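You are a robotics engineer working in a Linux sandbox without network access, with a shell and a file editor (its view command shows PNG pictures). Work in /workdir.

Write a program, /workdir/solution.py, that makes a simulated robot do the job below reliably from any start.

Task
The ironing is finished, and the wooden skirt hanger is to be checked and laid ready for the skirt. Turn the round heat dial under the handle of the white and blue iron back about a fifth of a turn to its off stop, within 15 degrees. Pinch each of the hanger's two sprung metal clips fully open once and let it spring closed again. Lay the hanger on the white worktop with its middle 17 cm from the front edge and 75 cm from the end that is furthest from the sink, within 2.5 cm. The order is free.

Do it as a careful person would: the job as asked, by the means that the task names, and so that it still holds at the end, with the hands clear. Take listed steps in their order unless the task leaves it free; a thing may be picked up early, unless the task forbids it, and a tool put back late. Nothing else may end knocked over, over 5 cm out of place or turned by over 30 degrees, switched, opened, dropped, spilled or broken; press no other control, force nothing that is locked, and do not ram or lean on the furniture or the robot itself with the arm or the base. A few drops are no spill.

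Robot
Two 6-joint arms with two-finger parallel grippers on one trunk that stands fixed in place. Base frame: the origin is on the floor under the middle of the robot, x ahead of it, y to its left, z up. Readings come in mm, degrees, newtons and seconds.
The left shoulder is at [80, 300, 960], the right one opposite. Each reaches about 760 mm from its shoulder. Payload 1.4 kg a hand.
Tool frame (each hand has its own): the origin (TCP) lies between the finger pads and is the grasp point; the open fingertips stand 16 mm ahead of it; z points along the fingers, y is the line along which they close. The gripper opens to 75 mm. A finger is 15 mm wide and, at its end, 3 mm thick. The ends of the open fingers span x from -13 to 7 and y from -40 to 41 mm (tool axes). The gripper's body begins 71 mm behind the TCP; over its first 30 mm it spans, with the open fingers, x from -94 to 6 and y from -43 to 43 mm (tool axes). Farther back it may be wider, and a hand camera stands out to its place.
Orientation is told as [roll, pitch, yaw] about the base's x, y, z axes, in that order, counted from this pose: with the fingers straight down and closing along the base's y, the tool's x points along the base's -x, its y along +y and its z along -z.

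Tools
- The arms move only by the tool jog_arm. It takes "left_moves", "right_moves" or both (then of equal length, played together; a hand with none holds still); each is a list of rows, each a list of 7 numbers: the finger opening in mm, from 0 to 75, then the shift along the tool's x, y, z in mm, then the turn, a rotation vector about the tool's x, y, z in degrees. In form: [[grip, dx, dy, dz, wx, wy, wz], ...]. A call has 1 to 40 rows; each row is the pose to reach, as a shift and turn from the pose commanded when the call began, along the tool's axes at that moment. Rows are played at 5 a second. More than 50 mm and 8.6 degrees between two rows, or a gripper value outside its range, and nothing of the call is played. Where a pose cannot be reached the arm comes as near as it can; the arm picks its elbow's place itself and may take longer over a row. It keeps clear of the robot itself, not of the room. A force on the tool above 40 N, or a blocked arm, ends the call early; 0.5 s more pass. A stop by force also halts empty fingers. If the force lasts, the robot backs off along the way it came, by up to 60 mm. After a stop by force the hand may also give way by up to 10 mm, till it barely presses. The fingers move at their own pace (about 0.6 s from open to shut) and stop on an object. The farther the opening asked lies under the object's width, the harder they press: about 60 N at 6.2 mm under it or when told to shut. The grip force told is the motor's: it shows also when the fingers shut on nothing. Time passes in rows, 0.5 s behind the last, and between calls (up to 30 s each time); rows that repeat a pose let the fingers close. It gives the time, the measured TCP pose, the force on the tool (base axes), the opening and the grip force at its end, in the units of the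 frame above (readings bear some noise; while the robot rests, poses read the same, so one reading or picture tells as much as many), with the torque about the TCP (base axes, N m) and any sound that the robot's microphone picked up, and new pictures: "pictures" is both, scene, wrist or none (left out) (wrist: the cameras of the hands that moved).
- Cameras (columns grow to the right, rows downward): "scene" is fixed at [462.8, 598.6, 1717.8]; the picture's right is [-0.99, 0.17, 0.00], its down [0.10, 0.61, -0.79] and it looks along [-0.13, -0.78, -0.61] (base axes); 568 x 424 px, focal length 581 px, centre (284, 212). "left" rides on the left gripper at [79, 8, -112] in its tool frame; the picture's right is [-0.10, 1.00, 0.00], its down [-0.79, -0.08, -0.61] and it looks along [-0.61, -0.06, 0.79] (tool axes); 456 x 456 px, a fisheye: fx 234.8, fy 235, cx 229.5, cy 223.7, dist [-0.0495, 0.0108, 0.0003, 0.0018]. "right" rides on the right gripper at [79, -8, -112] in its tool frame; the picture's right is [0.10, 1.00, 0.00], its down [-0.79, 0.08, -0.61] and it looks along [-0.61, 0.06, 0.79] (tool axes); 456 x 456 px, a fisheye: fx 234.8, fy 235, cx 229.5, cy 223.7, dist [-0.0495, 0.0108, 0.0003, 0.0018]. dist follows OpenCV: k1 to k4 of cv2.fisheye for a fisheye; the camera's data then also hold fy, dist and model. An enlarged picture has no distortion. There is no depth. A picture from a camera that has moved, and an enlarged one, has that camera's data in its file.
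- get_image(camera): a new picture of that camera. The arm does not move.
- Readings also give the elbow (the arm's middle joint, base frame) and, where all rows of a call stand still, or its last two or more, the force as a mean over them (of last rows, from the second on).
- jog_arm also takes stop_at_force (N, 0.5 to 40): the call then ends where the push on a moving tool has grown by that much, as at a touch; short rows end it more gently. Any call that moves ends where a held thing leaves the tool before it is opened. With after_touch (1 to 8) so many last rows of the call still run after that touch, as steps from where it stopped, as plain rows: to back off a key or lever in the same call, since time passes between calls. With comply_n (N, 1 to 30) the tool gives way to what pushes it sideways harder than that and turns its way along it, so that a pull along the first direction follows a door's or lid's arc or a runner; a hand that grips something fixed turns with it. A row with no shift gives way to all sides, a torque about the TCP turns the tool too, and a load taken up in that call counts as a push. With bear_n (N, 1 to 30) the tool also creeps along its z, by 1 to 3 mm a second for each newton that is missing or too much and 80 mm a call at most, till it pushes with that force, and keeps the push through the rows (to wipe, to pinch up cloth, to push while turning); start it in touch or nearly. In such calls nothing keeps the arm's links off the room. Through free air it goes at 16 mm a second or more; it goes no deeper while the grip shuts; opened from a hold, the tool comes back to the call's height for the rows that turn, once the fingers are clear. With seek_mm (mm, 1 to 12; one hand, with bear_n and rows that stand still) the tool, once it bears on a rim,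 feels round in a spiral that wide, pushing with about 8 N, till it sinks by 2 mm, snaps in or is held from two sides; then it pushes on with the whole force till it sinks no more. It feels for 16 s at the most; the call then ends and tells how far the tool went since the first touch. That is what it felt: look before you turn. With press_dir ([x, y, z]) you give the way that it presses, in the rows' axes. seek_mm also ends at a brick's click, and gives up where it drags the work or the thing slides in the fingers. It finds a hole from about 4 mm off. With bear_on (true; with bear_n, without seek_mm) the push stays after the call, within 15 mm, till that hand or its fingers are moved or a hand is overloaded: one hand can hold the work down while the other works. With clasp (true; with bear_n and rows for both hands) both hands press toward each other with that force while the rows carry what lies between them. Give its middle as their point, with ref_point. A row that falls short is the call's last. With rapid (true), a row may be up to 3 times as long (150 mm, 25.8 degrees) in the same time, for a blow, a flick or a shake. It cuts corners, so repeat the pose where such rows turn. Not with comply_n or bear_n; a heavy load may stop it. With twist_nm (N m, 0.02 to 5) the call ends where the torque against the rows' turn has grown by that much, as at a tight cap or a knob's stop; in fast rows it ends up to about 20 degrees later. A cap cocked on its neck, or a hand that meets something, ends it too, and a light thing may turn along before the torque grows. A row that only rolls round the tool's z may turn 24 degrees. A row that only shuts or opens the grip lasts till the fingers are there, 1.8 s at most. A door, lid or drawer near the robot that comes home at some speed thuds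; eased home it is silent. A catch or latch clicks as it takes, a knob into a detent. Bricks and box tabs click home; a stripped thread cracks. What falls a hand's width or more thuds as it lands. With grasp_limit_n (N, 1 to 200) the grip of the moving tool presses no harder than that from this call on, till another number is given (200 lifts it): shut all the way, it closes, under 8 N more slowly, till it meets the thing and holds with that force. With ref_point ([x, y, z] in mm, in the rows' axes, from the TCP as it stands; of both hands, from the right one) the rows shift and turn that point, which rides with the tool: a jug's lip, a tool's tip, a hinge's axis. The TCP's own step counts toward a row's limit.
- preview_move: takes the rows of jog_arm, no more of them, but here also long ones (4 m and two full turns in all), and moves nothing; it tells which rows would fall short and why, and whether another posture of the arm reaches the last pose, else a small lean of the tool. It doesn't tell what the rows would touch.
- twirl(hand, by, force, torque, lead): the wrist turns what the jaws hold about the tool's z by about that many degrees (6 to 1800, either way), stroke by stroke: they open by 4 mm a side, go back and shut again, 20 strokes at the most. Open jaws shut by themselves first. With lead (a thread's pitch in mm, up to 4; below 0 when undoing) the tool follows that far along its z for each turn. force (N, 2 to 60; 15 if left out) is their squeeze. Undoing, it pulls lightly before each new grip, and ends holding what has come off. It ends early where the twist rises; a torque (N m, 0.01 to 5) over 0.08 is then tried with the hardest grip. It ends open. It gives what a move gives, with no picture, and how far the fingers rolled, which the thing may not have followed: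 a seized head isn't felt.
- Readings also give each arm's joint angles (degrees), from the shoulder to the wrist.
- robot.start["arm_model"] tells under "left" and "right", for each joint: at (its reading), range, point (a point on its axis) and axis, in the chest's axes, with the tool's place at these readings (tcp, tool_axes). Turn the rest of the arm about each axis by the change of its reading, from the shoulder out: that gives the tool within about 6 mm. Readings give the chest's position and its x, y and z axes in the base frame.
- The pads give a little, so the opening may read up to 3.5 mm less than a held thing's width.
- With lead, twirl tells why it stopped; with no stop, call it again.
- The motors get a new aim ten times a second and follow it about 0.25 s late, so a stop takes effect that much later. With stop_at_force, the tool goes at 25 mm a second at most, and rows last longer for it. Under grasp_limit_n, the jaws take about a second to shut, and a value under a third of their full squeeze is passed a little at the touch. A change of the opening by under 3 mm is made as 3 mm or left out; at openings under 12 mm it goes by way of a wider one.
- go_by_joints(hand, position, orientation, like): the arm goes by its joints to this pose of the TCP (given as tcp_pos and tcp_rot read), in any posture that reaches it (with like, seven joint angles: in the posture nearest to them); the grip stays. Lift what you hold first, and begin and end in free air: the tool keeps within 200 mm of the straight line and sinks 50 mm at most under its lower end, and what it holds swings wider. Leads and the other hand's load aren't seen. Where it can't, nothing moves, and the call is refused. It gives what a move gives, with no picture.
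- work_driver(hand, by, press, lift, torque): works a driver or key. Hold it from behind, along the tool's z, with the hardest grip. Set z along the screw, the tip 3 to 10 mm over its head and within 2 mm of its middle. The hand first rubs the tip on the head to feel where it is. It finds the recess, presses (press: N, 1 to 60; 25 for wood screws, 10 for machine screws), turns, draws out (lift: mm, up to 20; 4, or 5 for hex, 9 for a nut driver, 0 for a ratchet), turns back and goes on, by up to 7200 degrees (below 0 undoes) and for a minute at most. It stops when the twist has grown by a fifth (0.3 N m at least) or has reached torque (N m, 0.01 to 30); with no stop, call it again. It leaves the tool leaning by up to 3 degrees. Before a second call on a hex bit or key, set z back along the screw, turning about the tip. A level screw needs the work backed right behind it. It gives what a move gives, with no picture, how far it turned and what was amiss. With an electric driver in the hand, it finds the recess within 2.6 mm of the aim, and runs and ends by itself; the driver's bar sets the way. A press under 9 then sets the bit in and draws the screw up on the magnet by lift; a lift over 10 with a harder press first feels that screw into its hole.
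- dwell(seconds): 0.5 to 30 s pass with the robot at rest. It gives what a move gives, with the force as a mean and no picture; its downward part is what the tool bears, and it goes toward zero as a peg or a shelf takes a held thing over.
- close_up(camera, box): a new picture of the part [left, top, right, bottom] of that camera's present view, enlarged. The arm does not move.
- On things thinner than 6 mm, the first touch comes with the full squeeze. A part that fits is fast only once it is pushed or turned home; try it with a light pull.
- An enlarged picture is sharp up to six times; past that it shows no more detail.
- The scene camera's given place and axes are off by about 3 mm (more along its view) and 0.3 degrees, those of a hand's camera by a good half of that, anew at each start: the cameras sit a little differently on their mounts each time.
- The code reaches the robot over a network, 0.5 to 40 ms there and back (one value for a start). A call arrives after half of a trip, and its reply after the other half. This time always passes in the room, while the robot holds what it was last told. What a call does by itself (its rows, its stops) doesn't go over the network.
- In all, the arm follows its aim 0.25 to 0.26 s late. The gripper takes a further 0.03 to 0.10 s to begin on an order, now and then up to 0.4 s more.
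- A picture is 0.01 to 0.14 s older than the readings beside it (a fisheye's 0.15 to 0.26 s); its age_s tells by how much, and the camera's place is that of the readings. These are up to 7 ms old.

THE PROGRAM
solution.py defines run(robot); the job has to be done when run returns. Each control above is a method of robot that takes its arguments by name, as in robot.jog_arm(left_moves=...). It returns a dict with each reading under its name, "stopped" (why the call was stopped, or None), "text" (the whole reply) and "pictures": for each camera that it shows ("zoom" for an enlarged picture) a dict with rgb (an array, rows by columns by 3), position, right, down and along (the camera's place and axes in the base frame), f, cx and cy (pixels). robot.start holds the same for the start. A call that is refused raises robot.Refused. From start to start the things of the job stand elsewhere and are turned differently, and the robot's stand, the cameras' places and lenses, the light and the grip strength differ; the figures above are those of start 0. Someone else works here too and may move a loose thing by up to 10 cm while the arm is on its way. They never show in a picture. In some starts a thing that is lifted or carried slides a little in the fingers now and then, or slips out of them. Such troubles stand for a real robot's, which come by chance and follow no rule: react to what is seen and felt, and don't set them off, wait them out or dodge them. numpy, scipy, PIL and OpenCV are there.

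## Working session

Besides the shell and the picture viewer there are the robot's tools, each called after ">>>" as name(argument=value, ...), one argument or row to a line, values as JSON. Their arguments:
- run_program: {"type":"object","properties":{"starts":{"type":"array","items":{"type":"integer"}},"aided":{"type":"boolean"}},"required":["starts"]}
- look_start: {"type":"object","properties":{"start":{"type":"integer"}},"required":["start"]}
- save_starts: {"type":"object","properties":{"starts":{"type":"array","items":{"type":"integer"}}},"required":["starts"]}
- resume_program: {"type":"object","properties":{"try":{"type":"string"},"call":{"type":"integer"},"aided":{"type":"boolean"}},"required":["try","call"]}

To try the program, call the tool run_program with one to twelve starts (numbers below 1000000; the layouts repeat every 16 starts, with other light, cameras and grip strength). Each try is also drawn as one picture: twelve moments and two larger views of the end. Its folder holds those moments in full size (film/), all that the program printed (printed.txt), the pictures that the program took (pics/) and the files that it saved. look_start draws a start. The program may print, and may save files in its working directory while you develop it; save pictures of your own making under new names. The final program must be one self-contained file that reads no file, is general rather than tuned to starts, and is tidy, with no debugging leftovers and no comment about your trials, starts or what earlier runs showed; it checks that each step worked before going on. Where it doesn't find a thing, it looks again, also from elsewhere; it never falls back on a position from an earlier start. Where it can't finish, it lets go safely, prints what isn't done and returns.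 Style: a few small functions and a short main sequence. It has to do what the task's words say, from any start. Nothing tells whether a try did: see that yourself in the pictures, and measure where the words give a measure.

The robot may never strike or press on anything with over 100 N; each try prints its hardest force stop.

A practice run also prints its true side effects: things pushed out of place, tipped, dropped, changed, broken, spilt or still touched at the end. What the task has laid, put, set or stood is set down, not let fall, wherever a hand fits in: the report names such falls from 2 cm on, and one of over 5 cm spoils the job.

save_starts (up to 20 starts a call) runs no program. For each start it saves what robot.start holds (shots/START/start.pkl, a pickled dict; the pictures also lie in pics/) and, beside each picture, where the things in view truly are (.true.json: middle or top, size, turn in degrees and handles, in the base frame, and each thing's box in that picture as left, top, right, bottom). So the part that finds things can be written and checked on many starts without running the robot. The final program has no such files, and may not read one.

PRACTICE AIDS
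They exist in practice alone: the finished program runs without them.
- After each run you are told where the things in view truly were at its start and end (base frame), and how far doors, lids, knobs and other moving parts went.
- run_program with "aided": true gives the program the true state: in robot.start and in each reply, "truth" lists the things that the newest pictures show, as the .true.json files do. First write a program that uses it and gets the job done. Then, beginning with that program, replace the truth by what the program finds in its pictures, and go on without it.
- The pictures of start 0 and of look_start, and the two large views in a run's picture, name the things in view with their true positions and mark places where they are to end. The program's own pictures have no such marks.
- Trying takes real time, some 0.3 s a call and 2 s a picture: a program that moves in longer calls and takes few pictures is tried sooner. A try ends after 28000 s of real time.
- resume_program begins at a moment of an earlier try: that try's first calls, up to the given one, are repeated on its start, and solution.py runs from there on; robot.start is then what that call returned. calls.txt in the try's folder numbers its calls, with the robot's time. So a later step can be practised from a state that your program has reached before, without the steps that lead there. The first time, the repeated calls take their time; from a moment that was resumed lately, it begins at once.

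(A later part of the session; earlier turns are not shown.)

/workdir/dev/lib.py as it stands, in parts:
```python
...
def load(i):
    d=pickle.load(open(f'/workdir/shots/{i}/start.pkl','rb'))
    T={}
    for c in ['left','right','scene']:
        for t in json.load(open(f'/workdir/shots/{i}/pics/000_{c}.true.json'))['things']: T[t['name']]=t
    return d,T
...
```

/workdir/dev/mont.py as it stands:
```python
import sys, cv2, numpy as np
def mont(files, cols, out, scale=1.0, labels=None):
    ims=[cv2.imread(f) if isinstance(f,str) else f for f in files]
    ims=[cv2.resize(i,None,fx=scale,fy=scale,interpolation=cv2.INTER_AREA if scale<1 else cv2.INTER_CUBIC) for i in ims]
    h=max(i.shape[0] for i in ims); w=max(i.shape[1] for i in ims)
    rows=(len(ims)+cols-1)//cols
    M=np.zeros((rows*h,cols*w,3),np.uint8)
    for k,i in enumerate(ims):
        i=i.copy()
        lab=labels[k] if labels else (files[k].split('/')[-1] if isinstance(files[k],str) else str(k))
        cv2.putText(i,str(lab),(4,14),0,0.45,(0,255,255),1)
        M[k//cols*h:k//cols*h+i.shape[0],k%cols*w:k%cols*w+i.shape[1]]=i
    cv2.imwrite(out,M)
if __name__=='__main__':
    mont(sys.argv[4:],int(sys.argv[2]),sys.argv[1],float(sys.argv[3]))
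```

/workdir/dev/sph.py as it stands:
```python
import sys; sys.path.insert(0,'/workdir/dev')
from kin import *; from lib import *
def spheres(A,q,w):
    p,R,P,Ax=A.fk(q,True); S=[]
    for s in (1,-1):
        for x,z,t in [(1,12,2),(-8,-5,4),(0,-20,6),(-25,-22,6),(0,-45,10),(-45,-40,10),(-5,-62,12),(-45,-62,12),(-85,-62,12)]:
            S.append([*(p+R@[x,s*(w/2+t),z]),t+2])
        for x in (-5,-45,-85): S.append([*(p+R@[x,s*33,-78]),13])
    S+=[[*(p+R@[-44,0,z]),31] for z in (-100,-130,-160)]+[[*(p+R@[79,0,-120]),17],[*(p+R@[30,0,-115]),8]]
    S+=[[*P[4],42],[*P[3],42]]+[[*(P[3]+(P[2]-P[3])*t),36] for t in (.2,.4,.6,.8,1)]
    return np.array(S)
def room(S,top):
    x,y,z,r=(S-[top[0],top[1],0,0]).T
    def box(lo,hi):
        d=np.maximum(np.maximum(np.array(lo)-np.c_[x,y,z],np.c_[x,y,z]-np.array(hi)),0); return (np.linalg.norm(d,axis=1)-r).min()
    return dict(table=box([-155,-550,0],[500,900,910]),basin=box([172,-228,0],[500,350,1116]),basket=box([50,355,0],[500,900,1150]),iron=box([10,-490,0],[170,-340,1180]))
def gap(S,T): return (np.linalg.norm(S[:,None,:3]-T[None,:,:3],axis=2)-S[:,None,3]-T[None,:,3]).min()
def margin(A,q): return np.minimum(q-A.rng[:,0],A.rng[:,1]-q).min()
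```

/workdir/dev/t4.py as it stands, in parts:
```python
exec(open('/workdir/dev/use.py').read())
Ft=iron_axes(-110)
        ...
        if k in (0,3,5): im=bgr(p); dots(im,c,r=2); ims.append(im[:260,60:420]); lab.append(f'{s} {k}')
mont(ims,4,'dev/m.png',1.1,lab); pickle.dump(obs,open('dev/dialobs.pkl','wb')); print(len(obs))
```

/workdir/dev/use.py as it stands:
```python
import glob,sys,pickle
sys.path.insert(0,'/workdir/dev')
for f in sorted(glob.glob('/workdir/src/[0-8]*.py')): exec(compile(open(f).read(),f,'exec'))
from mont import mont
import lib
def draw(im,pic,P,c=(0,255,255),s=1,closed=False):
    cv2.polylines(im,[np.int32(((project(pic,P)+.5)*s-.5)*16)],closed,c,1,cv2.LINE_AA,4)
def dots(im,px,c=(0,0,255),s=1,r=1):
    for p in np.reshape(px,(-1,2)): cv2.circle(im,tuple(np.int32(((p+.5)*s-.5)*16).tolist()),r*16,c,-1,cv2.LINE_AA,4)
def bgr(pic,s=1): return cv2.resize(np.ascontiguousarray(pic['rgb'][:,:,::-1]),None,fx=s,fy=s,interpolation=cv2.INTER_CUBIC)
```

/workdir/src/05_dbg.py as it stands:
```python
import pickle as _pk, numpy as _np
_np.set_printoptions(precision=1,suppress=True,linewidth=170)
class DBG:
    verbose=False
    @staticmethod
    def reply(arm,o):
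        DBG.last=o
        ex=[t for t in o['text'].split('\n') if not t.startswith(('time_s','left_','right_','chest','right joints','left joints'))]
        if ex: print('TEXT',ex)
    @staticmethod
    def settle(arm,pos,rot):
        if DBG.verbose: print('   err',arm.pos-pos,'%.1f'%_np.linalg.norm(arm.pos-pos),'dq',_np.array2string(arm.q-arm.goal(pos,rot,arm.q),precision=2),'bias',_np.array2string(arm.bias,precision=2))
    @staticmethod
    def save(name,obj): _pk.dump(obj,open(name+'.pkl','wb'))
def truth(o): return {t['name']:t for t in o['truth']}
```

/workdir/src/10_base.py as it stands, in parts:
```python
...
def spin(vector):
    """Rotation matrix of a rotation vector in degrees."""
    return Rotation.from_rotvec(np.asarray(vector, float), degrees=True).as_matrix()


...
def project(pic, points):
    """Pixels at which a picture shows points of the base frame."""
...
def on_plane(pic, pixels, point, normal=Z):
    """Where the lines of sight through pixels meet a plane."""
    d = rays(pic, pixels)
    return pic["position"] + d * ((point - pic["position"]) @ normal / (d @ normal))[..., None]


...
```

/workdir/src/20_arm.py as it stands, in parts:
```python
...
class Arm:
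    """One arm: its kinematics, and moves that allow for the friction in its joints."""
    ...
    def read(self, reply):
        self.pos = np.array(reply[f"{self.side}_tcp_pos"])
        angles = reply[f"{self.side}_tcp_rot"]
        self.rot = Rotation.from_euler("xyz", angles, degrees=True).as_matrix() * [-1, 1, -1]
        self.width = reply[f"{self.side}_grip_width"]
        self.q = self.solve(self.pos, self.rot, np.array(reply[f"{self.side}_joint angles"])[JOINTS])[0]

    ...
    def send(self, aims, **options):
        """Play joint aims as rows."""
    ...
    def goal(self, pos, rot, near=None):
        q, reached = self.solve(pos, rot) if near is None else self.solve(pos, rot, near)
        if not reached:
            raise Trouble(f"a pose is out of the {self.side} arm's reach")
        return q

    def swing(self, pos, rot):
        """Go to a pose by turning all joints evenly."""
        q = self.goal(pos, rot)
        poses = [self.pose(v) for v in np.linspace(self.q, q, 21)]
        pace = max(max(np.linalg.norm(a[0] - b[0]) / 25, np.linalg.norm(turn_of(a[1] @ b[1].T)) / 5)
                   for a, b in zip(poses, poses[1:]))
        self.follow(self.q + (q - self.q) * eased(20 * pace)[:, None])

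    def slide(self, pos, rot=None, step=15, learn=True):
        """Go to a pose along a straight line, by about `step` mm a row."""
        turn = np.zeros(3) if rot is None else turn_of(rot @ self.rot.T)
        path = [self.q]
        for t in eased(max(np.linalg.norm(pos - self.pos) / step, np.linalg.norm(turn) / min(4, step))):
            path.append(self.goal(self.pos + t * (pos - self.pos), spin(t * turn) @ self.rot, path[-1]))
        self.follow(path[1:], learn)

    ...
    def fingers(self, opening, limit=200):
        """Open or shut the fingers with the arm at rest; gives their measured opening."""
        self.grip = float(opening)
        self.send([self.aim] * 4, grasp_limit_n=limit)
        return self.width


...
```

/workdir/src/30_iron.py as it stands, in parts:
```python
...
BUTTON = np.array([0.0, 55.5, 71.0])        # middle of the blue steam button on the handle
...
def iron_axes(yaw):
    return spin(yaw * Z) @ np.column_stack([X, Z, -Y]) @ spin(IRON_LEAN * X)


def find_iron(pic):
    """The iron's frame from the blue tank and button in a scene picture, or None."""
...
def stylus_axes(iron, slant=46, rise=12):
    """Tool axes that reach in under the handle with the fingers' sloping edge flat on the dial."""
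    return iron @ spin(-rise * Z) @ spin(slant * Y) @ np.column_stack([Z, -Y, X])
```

View /workdir/dev/m.png

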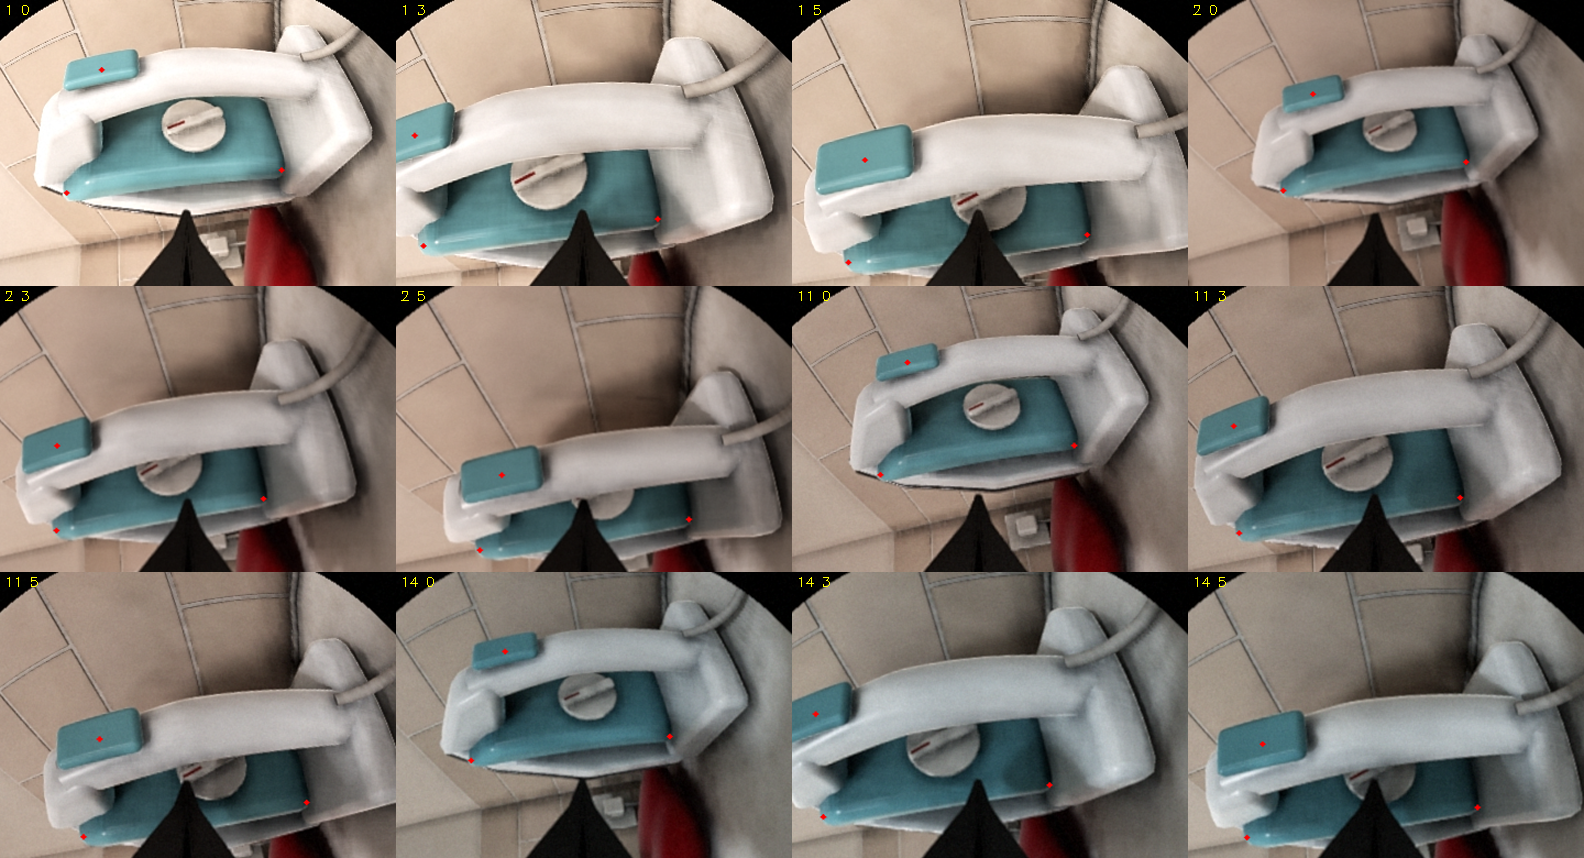

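```bash
cd /workdir; cat > dev/t5.py <<'E'
exec(open('/workdir/dev/use.py').read())
Ft=iron_axes(-110)
obs=pickle.load(open('dev/dialobs.pkl','rb')); S=[1,2,11,14]
obs=[o for o in obs if len(o['px'])>25]
n=len(obs)
def unpack(x): return x[0],x[1],x[2:11].reshape(3,3),x[11:14],x[14:38].reshape(4,6),x[38:].reshape(n,6)
e=np.array([np.cos(np.radians(110)),np.sin(np.radians(110)),0])
def res(x,det=False):
    R,th,P,mk,E,V=unpack(x); out=[]; info=[]
    for o,v in zip(obs,V):
        D=o['Dt']+Ft@v[:3]; F=Ft@spin(v[3:])
        h=np.where(o['h']<0,-th,0)
        rim=(on_plane(o['z'],o['px'],D+h[:,None]*F[:,2],F[:,2])-D)@F
        a=(np.hypot(*rim[:,:2].T)-R)/0.4; b=(project(o['p'],D+P@F.T)-o['c']).ravel()/0.7
        c=np.zeros(4) if o['ends'] is None else (project(o['z'],D+np.array([e*mk[1]+mk[2]*Z,e*mk[0]+mk[2]*Z])@F.T)-o['ends']).ravel()/1.0
        w=0.05 if (o['s']==1 and o['k']>=2) else 1
        out+=[a,b,c,w*(v-E[S.index(o['s'])])/[1,1,1,.7,.7,.7]]; info.append((np.std(a)*.4,b*.7,c))
    out.append((E/[4,4,4,3,3,3]).ravel()); out.append([(th-4.5)/2])
    return info if det else np.concatenate(out)
x0=np.r_[24,4.5,0,62,70,-30,110,-30,-40,-55,-15,8,20,7,np.zeros(24+6*n)]
r=least_squares(res,x0,loss='soft_l1'); R,th,P,mk,E,V=unpack(r.x)
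np.set_printoptions(precision=1)
print('R %.2f th %.2f'%(R,th),'\n',P,'\nmark',mk,'\n',E)
for o,v,i in zip(obs,V,res(r.x,True)): print(o['s'],o['k'],v,'%.2f'%i[0],i[1],i[2])
E
time python3 dev/t5.py
```

```text
R 23.25 th 0.59 
 [[  4.2  52.2  65.2]
 [-30.4 109.3 -34. ]
 [-33.6 -68.5 -16.1]] 
mark [ 8.  20.5  8.6] 
 [[-1.4  3.5  5.5 -1.1 -3.1 -1.5]
 [-6.  -2.4  2.4 -3.9 -4.8  1.3]
 [-8.4 -2.8  7.7 -5.3 -5.7  1.6]
 [ 1.2  5.3  2.8 -1.3 -3.4  0.3]]
1 0 [-1.9  3.6  6.  -1.1 -3.2 -1.9] 0.18 [ 0.7  0.1 -0.1  0.4  0.5  0. ] [ 0.2 -0.8 -0.6  0.2]
1 1 [-1.1  3.6  5.4 -1.3 -3.1 -1.2] 0.13 [-0.   0.2 -0.   0.5 -0.5  1.7] [ 0.3 -0.5 -0.2  0.2]
1 2 [11.   3.5  0.  -1.  -5.  -0.8] 0.15 [-0.4  0.1 -0.1  0.3 -0.3  1.6] [ 0.8 -0.2  0.2  0.4]
1 3 [ 7.8  1.4 -0.8 -1.2 -4.9 -0.6] 0.15 [-0.   0.4 -0.6  0.2  0.4  0.3] [ 0.2 -0.4 -0.8  0.2]
1 4 [11.4  2.4 -1.2 -0.8 -5.4 -0.2] 0.19 [-0.2  0.1  0.1  0.4 -0.6  1. ] [0. 0. 0. 0.]
1 5 [ 8.4  2.  -1.4 -0.8 -5.  -0.3] 0.07 [-0.   0.1 -0.1  0.4 -0.1  1.1] [0. 0. 0. 0.]
2 0 [-6.  -0.   4.7 -4.  -5.2  0.6] 0.43 [ 0.1  0.4 -0.2 -0.3  1.4 -1.2] [-0.6 -0.1  0.4  0. ]
2 1 [-6.  -1.1  2.7 -4.  -4.6  1.1] 0.08 [ 0.   0.1 -0.1  0.2 -0.   0.8] [0.1 0.3 0.5 0.5]
2 2 [-5.2 -1.8  2.3 -4.  -4.7  1.4] 0.06 [-0.  -0.1 -0.3 -0.1  0.6  0.3] [0.1 0.6 0.7 0.9]
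2 3 [-6.8 -3.6  1.2 -3.9 -4.8  1.2] 0.08 [ 0.1 -0.1 -0.4 -0.   1.1 -0.1] [-0.4  0.2 -0.   0.7]
2 4 [-5.  -3.7  2.4 -3.9 -4.8  1.7] 0.31 [-0.1  0.1 -0.2  0.1  0.1  0.4] [0. 0. 0. 0.]
2 5 [-7.7 -3.8  2.3 -3.9 -4.6  1.6] 0.30 [ 0.   0.2 -0.2  0.   0.3  0.6] [0. 0. 0. 0.]
11 0 [-6.9 -0.7 10.1 -5.2 -5.6  1.3] 0.15 [ 1.2 -0.   0.1 -0.2  1.2 -3.4] [-0.3 -0.5 -0.1  0.2]
11 1 [-7.3 -1.4  8.5 -5.3 -5.7  1.3] 0.10 [ 0.9 -0.2  0.2  0.2  0.2 -0.2] [-0.4 -0.4 -0.1  0.4]
11 2 [-8.6 -2.9  8.  -5.5 -5.7  1.7] 0.17 [ 0.1  0.1  0.3  0.2 -0.4  0.7] [ 0.2 -0.2  0.3  0.2]
11 3 [-10.4  -4.3   5.4  -5.4  -6.    1.8] 0.22 [ 0.2  0.2 -0.1 -0.3  1.3 -0.5] [-0.4 -0.5 -0.4 -0. ]
11 5 [-9.7 -6.   6.9 -5.4 -5.8  1.9] 0.14 [-0.1  0.  -0.1  0.1 -0.2  0.3] [0. 0. 0. 0.]
14 0 [ 1.1  5.4  3.3 -1.6 -3.2 -0.3] 0.33 [ 0.4 -0.4  0.3 -0.1 -0.3 -2.2] [-0.4  0.2  0.7  0.2]
14 1 [ 1.2  5.7  3.3 -1.4 -4.   0.1] 0.53 [-0.6  0.1 -0.1 -0.5 -0.2 -3.2] [-0.4  0.1  0.9 -0. ]
14 2 [ 2.7  6.3  3.  -1.4 -3.4  0.4] 0.26 [-0.3 -0.5  0.3 -0.4 -1.1 -0.6] [0.1 0.5 1.2 0.3]
14 3 [ 2.   4.4  2.7 -1.3 -3.4  0.4] 0.42 [-0.1 -0.4  0.4 -0.4 -0.3 -2. ] [-0.2  0.1  0.5  0.1]
14 4 [ 0.6  5.6  2.7 -1.1 -3.4  0.7] 0.12 [-0.1 -0.3  0.4 -0.5 -0.6 -1.4] [0. 0. 0. 0.]
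14 5 [ 0.   4.6  2.3 -1.1 -3.2  0.8] 0.23 [-0.3 -0.2  0.2 -0.4 -1.6 -1. ] [0. 0. 0. 0.]
real	0m16.058s
user	0m18.930s
sys	0m0.138s
```

```bash
cd /workdir; sed -i 's|out.append(\[(th-4.5)/2\])|out.append([(th-4.5)/2,(P[0,0]+0.5)/0.05])|; s|a=(np.hypot(\*rim\[:,:2\].T)-R)/0.4|a=(np.hypot(*rim[:,:2].T)-R)/1.0|; s|np.std(a)\*.4|np.median(abs(a))|' dev/t5.py; python3 dev/t5.py; python3 - <<'E'
exec(open('/workdir/dev/use.py').read())
obs=pickle.load(open('dev/dialobs.pkl','rb'))
ims=[]
for o in obs:
    if (o['s'],o['k']) in [(1,0),(11,0),(14,0)]:
        im=bgr(o['z'],2); dots(im,o['px'],s=2); c=np.int32(o['px'].mean(0)*2); ims.append(im[max(c[1]-290,0):c[1]+250,c[0]-270:c[0]+270])
mont(ims,3,'dev/m.png',1)
E
```

```text
R 23.54 th 2.50 
 [[ -0.5  52.8  66.8]
 [-26.7 111.6 -39.2]
 [-33.8 -69.4 -19.2]] 
mark [ 8.2 20.9  7. ] 
 [[-0.2  3.1  4.5 -0.7 -0.2 -0.7]
 [-4.9 -2.8  0.5 -3.7 -0.6  1.9]
 [-7.4 -3.2  6.6 -5.  -2.3  2.2]
 [ 2.1  5.   1.5 -0.9  0.4  1.1]]
1 0 [-0.5  3.2  4.8 -0.7 -0.4 -1.1] 0.09 [ 0.6  0.3 -0.   0.2  0.4 -0.1] [ 0.1 -0.6 -0.7  0.4]
1 1 [-0.1  3.1  4.5 -0.7 -0.1 -0.3] 0.11 [-0.1  0.3 -0.   0.3 -0.8  1.4] [ 0.3 -0.4 -0.4  0.1]
1 2 [12.   3.1 -1.2 -0.5 -1.4  0.2] 0.10 [-0.1  0.2 -0.   0.4 -0.4  1.3] [ 0.7 -0.3 -0.4 -0.1]
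1 3 [ 8.8  1.4 -2.8 -0.8 -0.8  0.1] 0.07 [-0.3  0.2 -0.2  0.2  0.2  0.5] [ 0.9 -0.6 -0.1 -0. ]
1 4 [12.1  2.  -2.5 -0.5 -1.4  0.7] 0.12 [-0.1  0.1  0.1  0.4 -0.5  0.7] [0. 0. 0. 0.]
1 5 [ 9.2  1.6 -2.9 -0.4 -1.1  0.6] 0.13 [-0.   0.1 -0.   0.3 -0.1  0.8] [0. 0. 0. 0.]
2 0 [-4.3 -0.7  2.  -3.8 -1.   1.2] 0.11 [ 0.5  0.   0.  -0.1  1.4 -1. ] [-0.6 -0.1  0.2  0.2]
2 1 [-4.8 -1.7  0.7 -3.8 -0.7  1.8] 0.12 [0.3 0.1 0.1 0.3 0.  0.7] [-0.2  0.1 -0.   0. ]
2 2 [-4.3 -2.4  0.3 -3.8 -0.6  2. ] 0.08 [ 0.3  0.1 -0.1 -0.   0.7  0.2] [-0.3  0.1  0.   0.1]
2 3 [-6.  -3.7 -0.9 -3.5 -0.7  1.9] 0.08 [ 0.   0.1 -0.3  0.   1.   0. ] [-0.3 -0.3  0.1 -0. ]
2 4 [-4.3 -4.1  0.4 -3.7 -0.5  2.3] 0.08 [-0.1  0.2 -0.3  0.1  0.2  0.5] [0. 0. 0. 0.]
2 5 [-7.  -4.1  0.3 -3.7 -0.3  2.3] 0.11 [ 0.   0.2 -0.2 -0.   0.3  0.5] [0. 0. 0. 0.]
11 0 [-5.3 -1.1  8.9 -4.9 -2.7  1.9] 0.10 [ 1.1 -0.   0.1 -0.2  1.2 -3.4] [-0.4 -0.3 -0.1  0.5]
11 1 [-6.1 -1.8  7.5 -5.  -2.5  2. ] 0.09 [ 0.9 -0.1  0.3  0.1  0.2 -0.2] [-0.6 -0.2 -0.3  0.5]
11 2 [-7.6 -3.3  6.8 -5.2 -2.2  2.4] 0.13 [ 0.2  0.2  0.2  0.2 -0.4  0.6] [-0.1 -0.3 -0.2 -0.1]
11 3 [-9.3 -4.4  3.8 -4.8 -2.2  2.4] 0.13 [-0.1  0.2 -0.2 -0.3  1.1 -0.3] [ 0.  -0.6  0.2 -0.1]
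11 5 [-8.9 -6.3  5.7 -5.  -2.   2.6] 0.14 [-0.2  0.2 -0.3 -0.  -0.1  0.2] [0. 0. 0. 0.]
14 0 [ 2.4  5.1  2.  -1.3  0.2  0.3] 0.14 [ 0.4 -0.5  0.2 -0.  -0.1 -2.1] [-0.7  0.3  0.5  0.2]
14 1 [ 2.3  5.3  1.8 -1.  -0.2  0.9] 0.25 [-0.3 -0.3 -0.  -0.2 -0.2 -3.2] [-0.5  0.2  0.6  0. ]
14 2 [ 3.5  5.9  1.6 -1.   0.4  1.2] 0.19 [-0.2 -0.4  0.3 -0.3 -1.1 -0.5] [-0.2  0.5  0.7  0. ]
14 3 [ 2.7  4.4  1.2 -0.8  0.5  1. ] 0.18 [-0.8 -0.4  0.3 -0.5 -0.3 -1.6] [ 0.1  0.1  1.1 -0.1]
14 4 [ 1.1  5.3  1.2 -0.7  0.7  1.4] 0.16 [-0.1 -0.2  0.2 -0.6 -0.5 -1.2] [0. 0. 0. 0.]
14 5 [ 0.6  4.3  1.  -0.7  0.8  1.5] 0.20 [-0.4 -0.1  0.1 -0.5 -1.4 -0.8] [0. 0. 0. 0.]
```

View /workdir/dev/m.png

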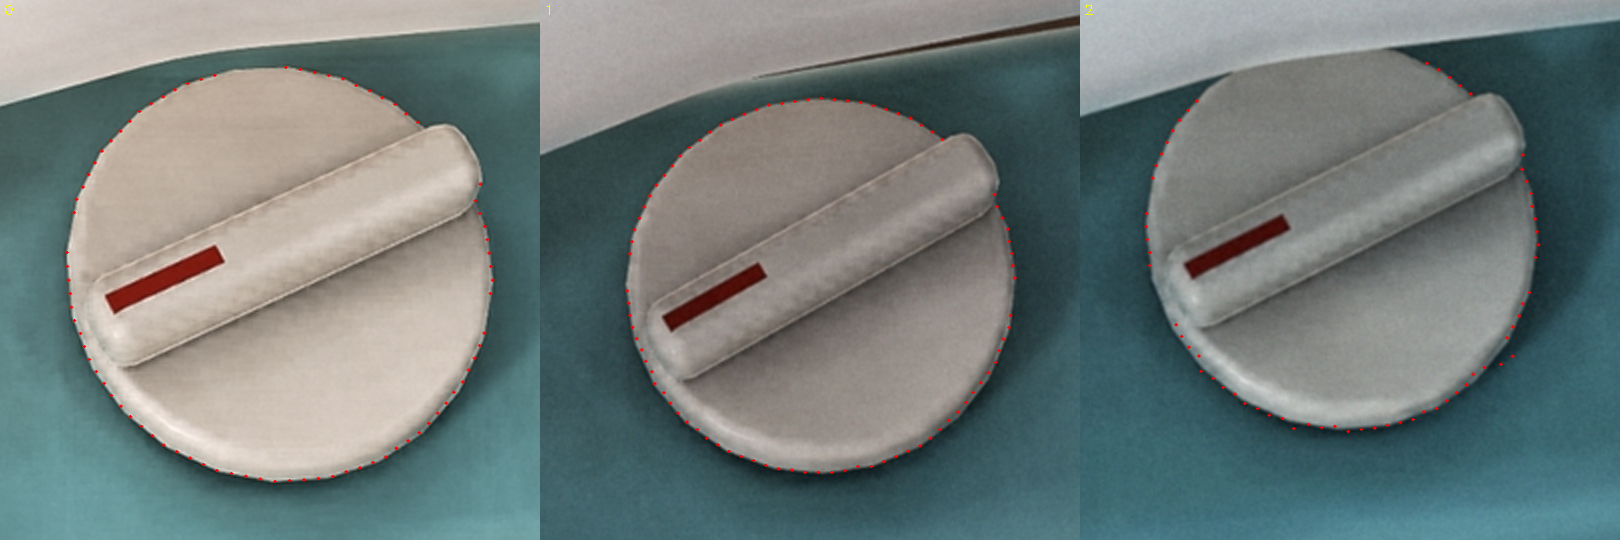

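```bash
cd /workdir
cat src/05_dbg.py src/10_base.py src/20_arm.py src/30_iron.py - > solution.py <<'E'

def run(robot):
    H=Arm(robot,'right')
    D,F=find_iron(robot.start['pictures']['scene'])
    H.slide(H.pos+(1015-H.pos[2])*Z*(H.pos[2]<1000))
    H.fingers(0)
    R=stylus_axes(F)
    H.swing(D+F@[-110,30,80],R)
    q0=H.aim.copy(); log=[]; rng=np.random.default_rng(1)
    def go(a,n,tag):
        H.send(list(np.linspace(H.aim,a,n+1)[1:])+[a]); log.append((tag,a.copy(),H.q.copy(),H.pos.copy(),np.array(DBG.last['right_ft_force'])))
    for k in list(range(1,7))+list(range(5,-7,-1))+list(range(-5,1)): go(q0+k*0.3,1,'stair')
    for k in range(30): go(q0+rng.uniform(-1.5,1.5,6),2,'rand2')
    for k in range(30): go(q0+rng.uniform(-1.5,1.5,6),8,'rand8')
    for k in range(3):
        H.read(robot.dwell(seconds=1)); log.append(('dwell',H.aim.copy(),H.q.copy(),H.pos.copy(),0))
    DBG.save('ident',(q0,log))
E
```

```text
(no output)
```

>>> run_program(
  starts=[3,6],
)

```text
start 3: the program ran to its end; ended at 143 s after 90 calls; force stops 0; side effects: none; picture: runs/008_start3/film.png
truly, at the start (base frame, mm): steam iron heat dial middle [625.0, -521.0, 1018.0], turned to 70.0 degrees (shut 0.0, open 270.0); skirt hanger left clip middle [601.0, -115.0, 923.0], turned to -0.0 degrees (shut 0.0, open 22.0); skirt hanger right clip middle [381.0, -115.0, 923.0], turned to -0.0 degrees (shut 0.0, open 22.0); skirt hanger middle [491.0, -136.0, 916.0], turned -180.0 degrees; white worktop top [530.0, -100.0, 910.0], turned -180.0 degrees; washer programme dial middle [349.0, 220.0, 754.0], turned to 0.0 degrees (shut 0.0, open 300.0); washer start button middle [355.0, 423.0, 730.0], slid to -0.0 (shut 0.0, open 3.0); washer extra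 rinse button middle [355.0, 467.0, 730.0], slid to -0.0 (shut 0.0, open 3.0); washer spin speed button middle [355.0, 511.0, 730.0], slid to -0.0 (shut 0.0, open 3.0); bucket handle middle [399.0, 31.0, 666.0], turned to -0.0 degrees (shut 0.0, open 200.0); detergent drawer middle [417.0, 660.0, 736.0], slid to 0.0 (shut 0.0, open 150.0); boiler mains switch middle [261.0, -637.0, 1101.0], turned to 10.0 degrees (shut -10.0, open 10.0); bucket middle [452.0, -45.0, 601.0], turned -180.0 degrees; steam iron middle [619.0, -519.0, 1035.0], turned 160.0 degrees
truly, at the end (base frame, mm): steam iron heat dial middle [625.0, -521.0, 1018.0], turned to 70.0 degrees (shut 0.0, open 270.0); skirt hanger left clip middle [601.0, -115.0, 923.0], turned to -0.0 degrees (shut 0.0, open 22.0); skirt hanger right clip middle [381.0, -115.0, 923.0], turned to -0.0 degrees (shut 0.0, open 22.0); skirt hanger middle [491.0, -136.0, 916.0], turned -180.0 degrees; white worktop top [530.0, -100.0, 910.0], turned -180.0 degrees; steam iron middle [619.0, -519.0, 1035.0], turned 160.0 degrees; washer programme dial middle [349.0, 220.0, 754.0], turned to 0.0 degrees (shut 0.0, open 300.0); washer start button middle [355.0, 423.0, 730.0], slid to -0.0 (shut 0.0, open 3.0); steam iron cord middle [671.0, -588.0, 918.0]; washer extra rinse button middle [355.0, 467.0, 730.0], slid to -0.0 (shut 0.0, open 3.0); stuffed rag bag middle [810.0, -444.0, 942.0]; washer spin speed button middle [355.0, 511.0, 730.0], slid to -0.0 (shut 0.0, open 3.0); sponge middle [835.0, -238.0, 930.0]; sponge middle [835.0, -158.0, 930.0]; bucket handle middle [399.0, 31.0, 666.0], turned to -0.0 degrees (shut 0.0, open 200.0); detergent drawer middle [417.0, 660.0, 736.0], slid to 0.0 (shut 0.0, open 150.0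)
truly, parts that move: steam iron heat dial turns from 0 (shut) to 270 (open) degrees: 70 at the start, 70 to 70 on the way, 70 at the end; skirt hanger left clip turns from 0 (shut) to 22 (open) degrees: -0 at the start, -0 to -0 on the way, -0 at the end; skirt hanger right clip turns from 0 (shut) to 22 (open) degrees: -0 at the start, -0 to -0 on the way, -0 at the end; washer programme dial turns from 0 (shut) to 300 (open) degrees: 0 at the start, 0 to 0 on the way, 0 at the end; washer start button slides from 0 (shut) to 3 (open) mm: -0 at the start, -0 to -0 on the way, -0 at the end; washer extra rinse button slides from 0 (shut) to 3 (open) mm: -0 at the start, -0 to -0 on the way, -0 at the end; washer spin speed button slides from 0 (shut) to 3 (open) mm: -0 at the start, -0 to -0 on the way, -0 at the end; bucket handle turns from 0 (shut) to 200 (open) degrees: -0 at the start, -0 to -0 on the way, -0 at the end

start 6: the program ran to its end; ended at 142 s after 90 calls; force stops 0; side effects: none; picture: runs/008_start6/film.png
truly, at the start (base frame, mm): steam iron heat dial middle [575.0, -571.0, 1018.0], turned to 70.0 degrees (shut 0.0, open 270.0); skirt hanger left clip middle [562.0, -155.0, 923.0], turned to -0.0 degrees (shut 0.0, open 22.0); skirt hanger right clip middle [342.0, -155.0, 923.0], turned to -0.0 degrees (shut 0.0, open 22.0); skirt hanger middle [452.0, -176.0, 916.0], turned -180.0 degrees; white worktop top [480.0, -150.0, 910.0], turned -180.0 degrees; washer programme dial middle [299.0, 170.0, 754.0], turned to 0.0 degrees (shut 0.0, open 300.0); washer start button middle [305.0, 373.0, 730.0], slid to -0.0 (shut 0.0, open 3.0); washer extra rinse button middle [305.0, 417.0, 730.0], slid to -0.0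 (shut 0.0, open 3.0); washer spin speed button middle [305.0, 461.0, 730.0], slid to -0.0 (shut 0.0, open 3.0); steam iron middle [569.0, -569.0, 1035.0], turned 160.0 degrees; detergent drawer middle [367.0, 610.0, 736.0], slid to 0.0 (shut 0.0, open 150.0); steam iron cord middle [621.0, -638.0, 918.0]; handkerchief middle [718.0, 422.0, 918.0], its own corners [[817.0, 533.0, 919.0], [610.0, 518.0, 918.0], [619.0, 311.0, 918.0], [826.0, 324.0, 918.0]], 100% lying open
truly, at the end (base frame, mm): steam iron heat dial middle [581.0, -571.0, 1018.0], turned to 70.0 degrees (shut 0.0, open 270.0); skirt hanger left clip middle [562.0, -155.0, 923.0], turned to -0.0 degrees (shut 0.0, open 22.0); skirt hanger right clip middle [342.0, -155.0, 923.0], turned to -0.0 degrees (shut 0.0, open 22.0); skirt hanger middle [452.0, -176.0, 916.0], turned -180.0 degrees; white worktop top [480.0, -150.0, 910.0], turned -180.0 degrees; steam iron middle [574.0, -569.0, 1035.0], turned 159.0 degrees; steam iron cord middle [623.0, -637.0, 918.0]; stuffed rag bag middle [760.0, -494.0, 942.0]; washer programme dial middle [299.0, 170.0, 754.0], turned to 0.0 degrees (shut 0.0, open 300.0); washer start button middle [305.0, 373.0, 730.0], slid to -0.0 (shut 0.0, open 3.0); sponge middle [785.0, -288.0, 930.0]; washer extra rinse button middle [305.0, 417.0, 730.0], slid to -0.0 (shut 0.0, open 3.0); washer spin speed button middle [305.0, 461.0, 730.0], slid to -0.0 (shut 0.0, open 3.0); sponge middle [785.0, -208.0, 930.0]; boiler mains switch middle [211.0, -687.0, 1101.0], turned to 10.0 degrees (shut -10.0, open 10.0); steam iron plug middle [930.0, -625.0, 1000.0], turned -90.0 degrees
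truly, parts that move: steam iron heat dial turns from 0 (shut) to 270 (open) degrees: 70 at the start, 70 to 70 on the way, 70 at the end; skirt hanger left clip turns from 0 (shut) to 22 (open) degrees: -0 at the start, -0 to -0 on the way, -0 at the end; skirt hanger right clip turns from 0 (shut) to 22 (open) degrees: -0 at the start, -0 to -0 on the way, -0 at the end; washer programme dial turns from 0 (shut) to 300 (open) degrees: 0 at the start, 0 to 0 on the way, 0 at the end; washer start button slides from 0 (shut) to 3 (open) mm: -0 at the start, -0 to -0 on the way, -0 at the end; washer extra rinse button slides from 0 (shut) to 3 (open) mm: -0 at the start, -0 to -0 on the way, -0 at the end; washer spin speed button slides from 0 (shut) to 3 (open) mm: -0 at the start, -0 to -0 on the way, -0 at the end; detergent drawer slides from 0 (shut) to 150 (open) mm: 0 at the start, 0 to 0 on the way, 0 at the end
```

View /workdir/runs/008_start6/film.png

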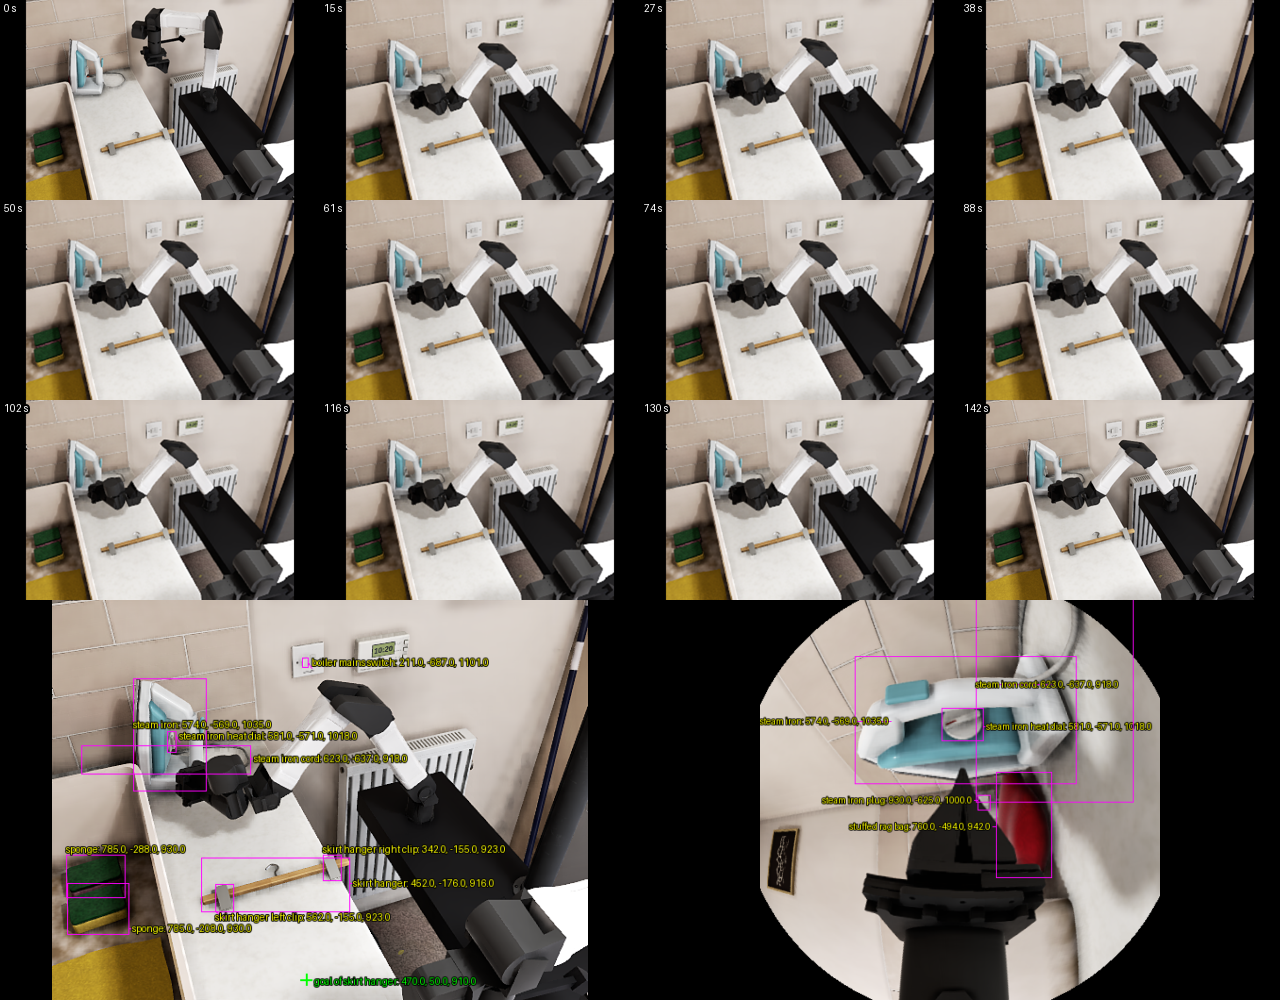

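```bash
cd /workdir; cat runs/008_start6/printed.txt; head -5 runs/008_start6/calls.txt; python3 - <<'E'
import pickle,numpy as np
np.set_printoptions(precision=2,suppress=True,linewidth=170)
for s in (3,6):
    q0,L=pickle.load(open(f'runs/008_start{s}/ident.pkl','rb')); print(s,q0)
    if s==3:
        for t,a,q,p,f in L[:24]: print((a-q0)[0].round(2),q-a)
    for tag in ('rand2','rand8'):
        E=[];
        for (t0,a0,q0_,_,_),(t,a,q,_,_) in zip(L,L[1:]):
            if t==tag: E.append((a-q0_,q-q0_,q-a))
        E=np.array(E)
        for j in range(6):
            d,m,e=E[:,:,j].T; up=(m>0.05); dn=m<-0.05; st=~up&~dn
            print(tag,j,'up %.2f+-%.2f (%d) down %.2f+-%.2f (%d) stuck'%(e[up].mean(),e[up].std(),up.sum(),e[dn].mean(),e[dn].std(),dn.sum()),(e[st].min().round(2),e[st].max().round(2)) if st.any() else '')
    print([l[2]-l[1] for l in L[-4:]])
E
```

```text
1 1.4 s jog_arm
2 3.3 s jog_arm
3 9.7 s jog_arm
4 10.6 s jog_arm
5 11.6 s jog_arm
3 [  7.6   42.87  83.5  -31.56 161.82 -70.32]
0.3 [-0.17 -0.65 -0.13 -0.32 -0.45 -0.2 ]
0.6 [-0.18 -0.52 -0.34  0.29 -0.17 -0.01]
0.9 [-0.21 -0.8  -0.49  0.15 -0.43 -0.09]
1.2 [-0.21 -0.83 -0.44  0.61 -0.56  0.34]
1.5 [-0.2  -0.44 -0.32 -0.47 -0.13 -0.11]
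1.8 [-0.19 -0.77 -0.56  0.95 -0.39  0.77]
1.5 [ 0.02 -0.47 -0.18  0.49 -0.1   0.31]
1.2 [ 0.15 -0.19  0.07  0.82  0.13  0.58]
0.9 [0.25 0.05 0.37 0.11 0.34 0.04]
0.6 [0.15 0.37 0.43 0.17 0.36 0.18]
0.3 [0.2  0.65 0.37 0.6  0.11 0.43]
0.0 [ 0.15  0.9   0.32  0.26  0.16 -0.08]
-0.3 [0.17 1.04 0.42 0.19 0.22 0.23]
-0.6 [0.2  1.11 0.24 0.52 0.3  0.56]
-0.9 [ 0.18  1.13 -0.02  0.68  0.37  0.33]
-1.2 [ 0.19  1.24  0.18 -0.56  0.47 -0.41]
-1.5 [0.14 0.66 0.36 0.65 0.11 0.51]
-1.8 [0.13 0.86 0.29 0.27 0.22 0.22]
-1.5 [-0.01  0.56 -0.07  0.89 -0.02  0.52]
-1.2 [-0.18  0.24 -0.29 -0.33 -0.29 -0.18]
-0.9 [-0.18 -0.02 -0.33  0.54 -0.35  0.39]
-0.6 [-0.2  -0.25 -0.38 -0.63 -0.4  -0.52]
-0.3 [-0.13 -0.55  0.09 -0.79 -0.42 -0.65]
0.0 [-0.22 -0.57 -0.22 -0.08 -0.34 -0.13]
rand2 0 up -0.12+-0.08 (13) down 0.17+-0.06 (15) stuck (np.float64(0.05), np.float64(0.05))
rand2 1 up -0.53+-0.46 (12) down 0.67+-0.43 (14) stuck (np.float64(-0.58), np.float64(0.3))
rand2 2 up -0.13+-0.40 (10) down 0.29+-0.36 (12) stuck (np.float64(-0.34), np.float64(0.55))
rand2 3 up 0.06+-0.40 (18) down 0.05+-0.51 (10) stuck (np.float64(-0.46), np.float64(-0.33))
rand2 4 up -0.29+-0.12 (15) down 0.12+-0.14 (14) stuck (np.float64(-0.16), np.float64(-0.16))
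rand2 5 up 0.03+-0.27 (15) down -0.03+-0.32 (14) stuck (np.float64(0.1), np.float64(0.1))
rand8 0 up -0.17+-0.07 (12) down 0.16+-0.07 (15) stuck (np.float64(0.09), np.float64(0.19))
rand8 1 up -0.60+-0.23 (11) down 0.67+-0.28 (12) stuck (np.float64(-0.66), np.float64(0.76))
rand8 2 up -0.27+-0.16 (14) down 0.30+-0.25 (13) stuck (np.float64(-0.22), np.float64(0.03))
rand8 3 up 0.21+-0.49 (14) down -0.07+-0.41 (15) stuck (np.float64(1.29), np.float64(1.29))
rand8 4 up -0.27+-0.13 (18) down 0.13+-0.17 (12) stuck 
rand8 5 up 0.12+-0.34 (15) down -0.04+-0.41 (13) stuck (np.float64(0.18), np.float64(0.62))
[array([ 0.19, -0.11,  0.02,  0.9 , -0.11,  0.62]), array([ 0.19, -0.11,  0.02,  0.9 , -0.11,  0.62]), array([ 0.19, -0.13,  0.01,  0.93, -0.11,  0.72]), array([ 0.19, -0.14,  0.01,  0.94, -0.11,  0.72])]
6 [  2.89  31.65 104.08 -40.49 157.95 -71.25]
rand2 0 up -0.10+-0.10 (12) down 0.18+-0.09 (16) stuck (np.float64(-0.2), np.float64(-0.03))
rand2 1 up -0.43+-0.32 (13) down 0.55+-0.37 (14) stuck (np.float64(-0.35), np.float64(0.94))
rand2 2 up -0.27+-0.27 (11) down 0.27+-0.26 (13) stuck (np.float64(-0.81), np.float64(0.31))
rand2 3 up -0.01+-0.38 (13) down 0.06+-0.48 (17) stuck 
rand2 4 up -0.21+-0.20 (16) down 0.27+-0.16 (13) stuck (np.float64(-0.45), np.float64(-0.45))
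rand2 5 up -0.09+-0.19 (12) down -0.09+-0.27 (15) stuck (np.float64(-0.37), np.float64(0.54))
rand8 0 up -0.15+-0.07 (12) down 0.20+-0.07 (18) stuck 
rand8 1 up -0.42+-0.43 (12) down 0.48+-0.38 (16) stuck (np.float64(-0.32), np.float64(0.34))
rand8 2 up -0.24+-0.20 (13) down 0.31+-0.31 (13) stuck (np.float64(-0.2), np.float64(0.41))
rand8 3 up 0.02+-0.43 (14) down 0.02+-0.50 (16) stuck 
rand8 4 up -0.28+-0.11 (14) down 0.24+-0.23 (12) stuck (np.float64(-0.12), np.float64(0.1))
rand8 5 up -0.14+-0.35 (16) down 0.03+-0.42 (13) stuck (np.float64(0.01), np.float64(0.01))
[array([ 0.17,  0.34,  0.1 ,  0.07, -0.12,  0.23]), array([ 0.17,  0.34,  0.1 ,  0.07, -0.12,  0.23]), array([ 0.16,  0.31,  0.13,  0.07, -0.13,  0.23]), array([ 0.16,  0.31,  0.13,  0.07, -0.13,  0.23])]
```

```bash
cd /workdir; cat > dev/t6.py <<'E'
exec(open('/workdir/dev/use.py').read())
import sph,kin
class Rb: pass
def iron_spheres(D,F):
    S=[[0,y,54.5,16] for y in range(-70,71,10)]+[[0,55,62,14],[0,85,30,20],[0,100,0,22]]+[[x,y,-30,22] for x in (-30,0,30) for y in range(-80,110,20)]+[[x,-90,z,15] for x in (-40,0,40) for z in (-30,0,30,55)]
    S=np.array(S,float); return np.c_[D+S[:,:3]@F.T,S[:,3]]
for s in range(16):
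    d,T=lib.load(s); r=Rb(); r.start=d; H=Arm(r,'right'); A=kin.Arm(d,'right')
    Ft=iron_axes(-110); Dt=np.array(T['steam iron heat dial']['pivot'])+4.2*Ft[:,2]; I=iron_spheres(Dt,Ft); top=Dt-[95,-421,0]
    D,F=find_iron(d['pictures']['scene'])
    q0=H.goal(H.pos+(1015-H.pos[2])*Z*(H.pos[2]<1000),H.rot,H.q)
    q1=H.goal(D+F@[-110,30,80],stylus_axes(F))
    def cl(a,b):
        g=[];t=[];bs=[]
        for q in np.linspace(a,b,30):
            S=sph.spheres(A,q,0); g.append(sph.gap(S,I)); rm=sph.room(S,top); t.append(rm['table']); bs.append(rm['basin'])
        return np.array([min(g),min(t),min(bs)])
    qv=q0.copy(); qv[0]=q1[0]
    print(s,H.pos,q0,q1,cl(q0,q1),'via',cl(q0,qv),cl(qv,q1))
E
python3 dev/t6.py
```

```text
0 [ 242.  -468.2 1033.7] [-36.5   1.4  90.7  85.9  90.2 -36.4] [  2.1  28.9 107.1 -42.1 153.7 -71.7] [-3.3 78.9 56.3] via [160.6 109.  247.6] [71.6 78.9 53.7]
1 [ 307.2 -299.6  884.3] [ 0.2  4.3 92.  83.3 90.2 -0.3] [ 12.3  43.3  81.7 -28.1 165.6 -68.4] [50.9 64.4 45.5] via [178.4 111.7 277.6] [65.5 64.4 45.5]
2 [ 291.  -376.   884.1] [-15.4   3.4  93.1  83.7  89.9 -16. ] [ 23.9  30.4 100.4 -24.2 173.9 -58.5] [-11.2  64.7  69.4] via [101.6  91.6 237. ] [86.1 64.7 77.7]
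3 [ 306.8 -299.4  884.2] [-0.1  4.2 92.2 83.3 89.7 -0.2] [  7.4  42.3  84.1 -30.9 161.3 -70. ] [70.8 62.2 43.9] via [209.8 111.9 277.5] [70.8 62.2 43.9]
4 [ 307.  -299.8  884.4] [ 0.3  4.2 92.2 83.3 90.3 -0.2] [ 13.5  42.2  83.4 -27.3 167.8 -67.1] [53.3 64.6 53.8] via [178.6 111.8 277.7] [70.4 64.6 53.9]
5 [ 305.1 -302.1  884. ] [-0.3  4.2 92.3 83.6 90.3 -0.4] [  7.4  38.4  90.9 -34.3 159.8 -70.4] [66.6 59.5 60.8] via [209.3 113.  277.9] [66.6 59.5 60.7]
6 [ 236.8 -464.2 1034.5] [-36.5   1.4  90.7  87.6  90.3 -36.5] [  2.7  30.9 103.6 -40.  157.5 -71. ] [-4.4 80.  49.2] via [164.4 111.  249.1] [74.3 80.  46.9]
7 [ 237.9 -461.1 1034.4] [-36.2   1.3  90.7  87.7  89.7 -36. ] [  1.4  30.5 104.4 -40.5 156.5 -71.1] [-7.3 78.7 51.8] via [165.2 111.2 249.8] [63.1 78.7 49.1]
8 [ 238.2 -461.7 1034.5] [-36.2   1.3  90.7  87.5  89.8 -36. ] [  3.8  31.1 103.2 -39.6 158.4 -70.8] [-1.7 80.2 48.1] via [164.9 111.  249.8] [83.  80.2 46. ]
9 [ 289.7 -374.9  884.4] [-15.3   3.6  93.   84.1  89.7 -15.9] [  9.9  32.9  99.6 -35.9 164.8 -68.8] [28.6 61.2 42.5] via [136.1  92.1 232.6] [82.5 61.2 42.6]
10 [ 236.8 -463.9 1034.4] [-36.5   1.4  90.6  87.6  90.2 -36.5] [  9.3  34.9  96.  -33.5 166.5 -67.9] [-17.2  84.2  35.1] via [143.1 110.8 249.4] [80.  84.2 34.5]
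11 [ 236.6 -464.4 1034.4] [-36.6   1.4  90.7  87.5  90.2 -36.6] [  5.2  32.3 100.9 -37.8 161.7 -69.9] [-0.2 82.4 44.7] via [164.6 110.8 249.4] [93.3 82.4 42.9]
12 [ 292.4 -376.1  884.4] [-15.4   3.5  93.   83.5  89.8 -15.9] [  9.   33.9  98.1 -35.5 164.5 -68.9] [24.8 62.6 37.6] via [134.4  91.3 232. ] [78.  62.6 37.4]
13 [ 236.9 -464.2 1034.4] [-36.5   1.3  90.8  87.4  90.3 -36.5] [  8.2  32.4 100.8 -37.5 162.4 -69.7] [-18.3  82.8  43.2] via [142.9 110.7 249.5] [70.2 82.8 42.2]
14 [ 236.9 -463.9 1034.5] [-36.4   1.4  90.7  87.6  90.3 -36.4] [ -4.   27.7 109.1 -43.7 146.9 -72.5] [23.4 73.8 63. ] via [189.9 111.8 249.9] [74.9 73.8 60. ]
15 [ 292.5 -378.   884.5] [-15.5   3.5  93.   83.3  90.4 -15.9] [ 22.6  38.3  80.9  11.  177.3 -34.9] [-4.9 73.3 49.2] via [100.4  91.2 236.2] [87.8 73.3 49.8]
```

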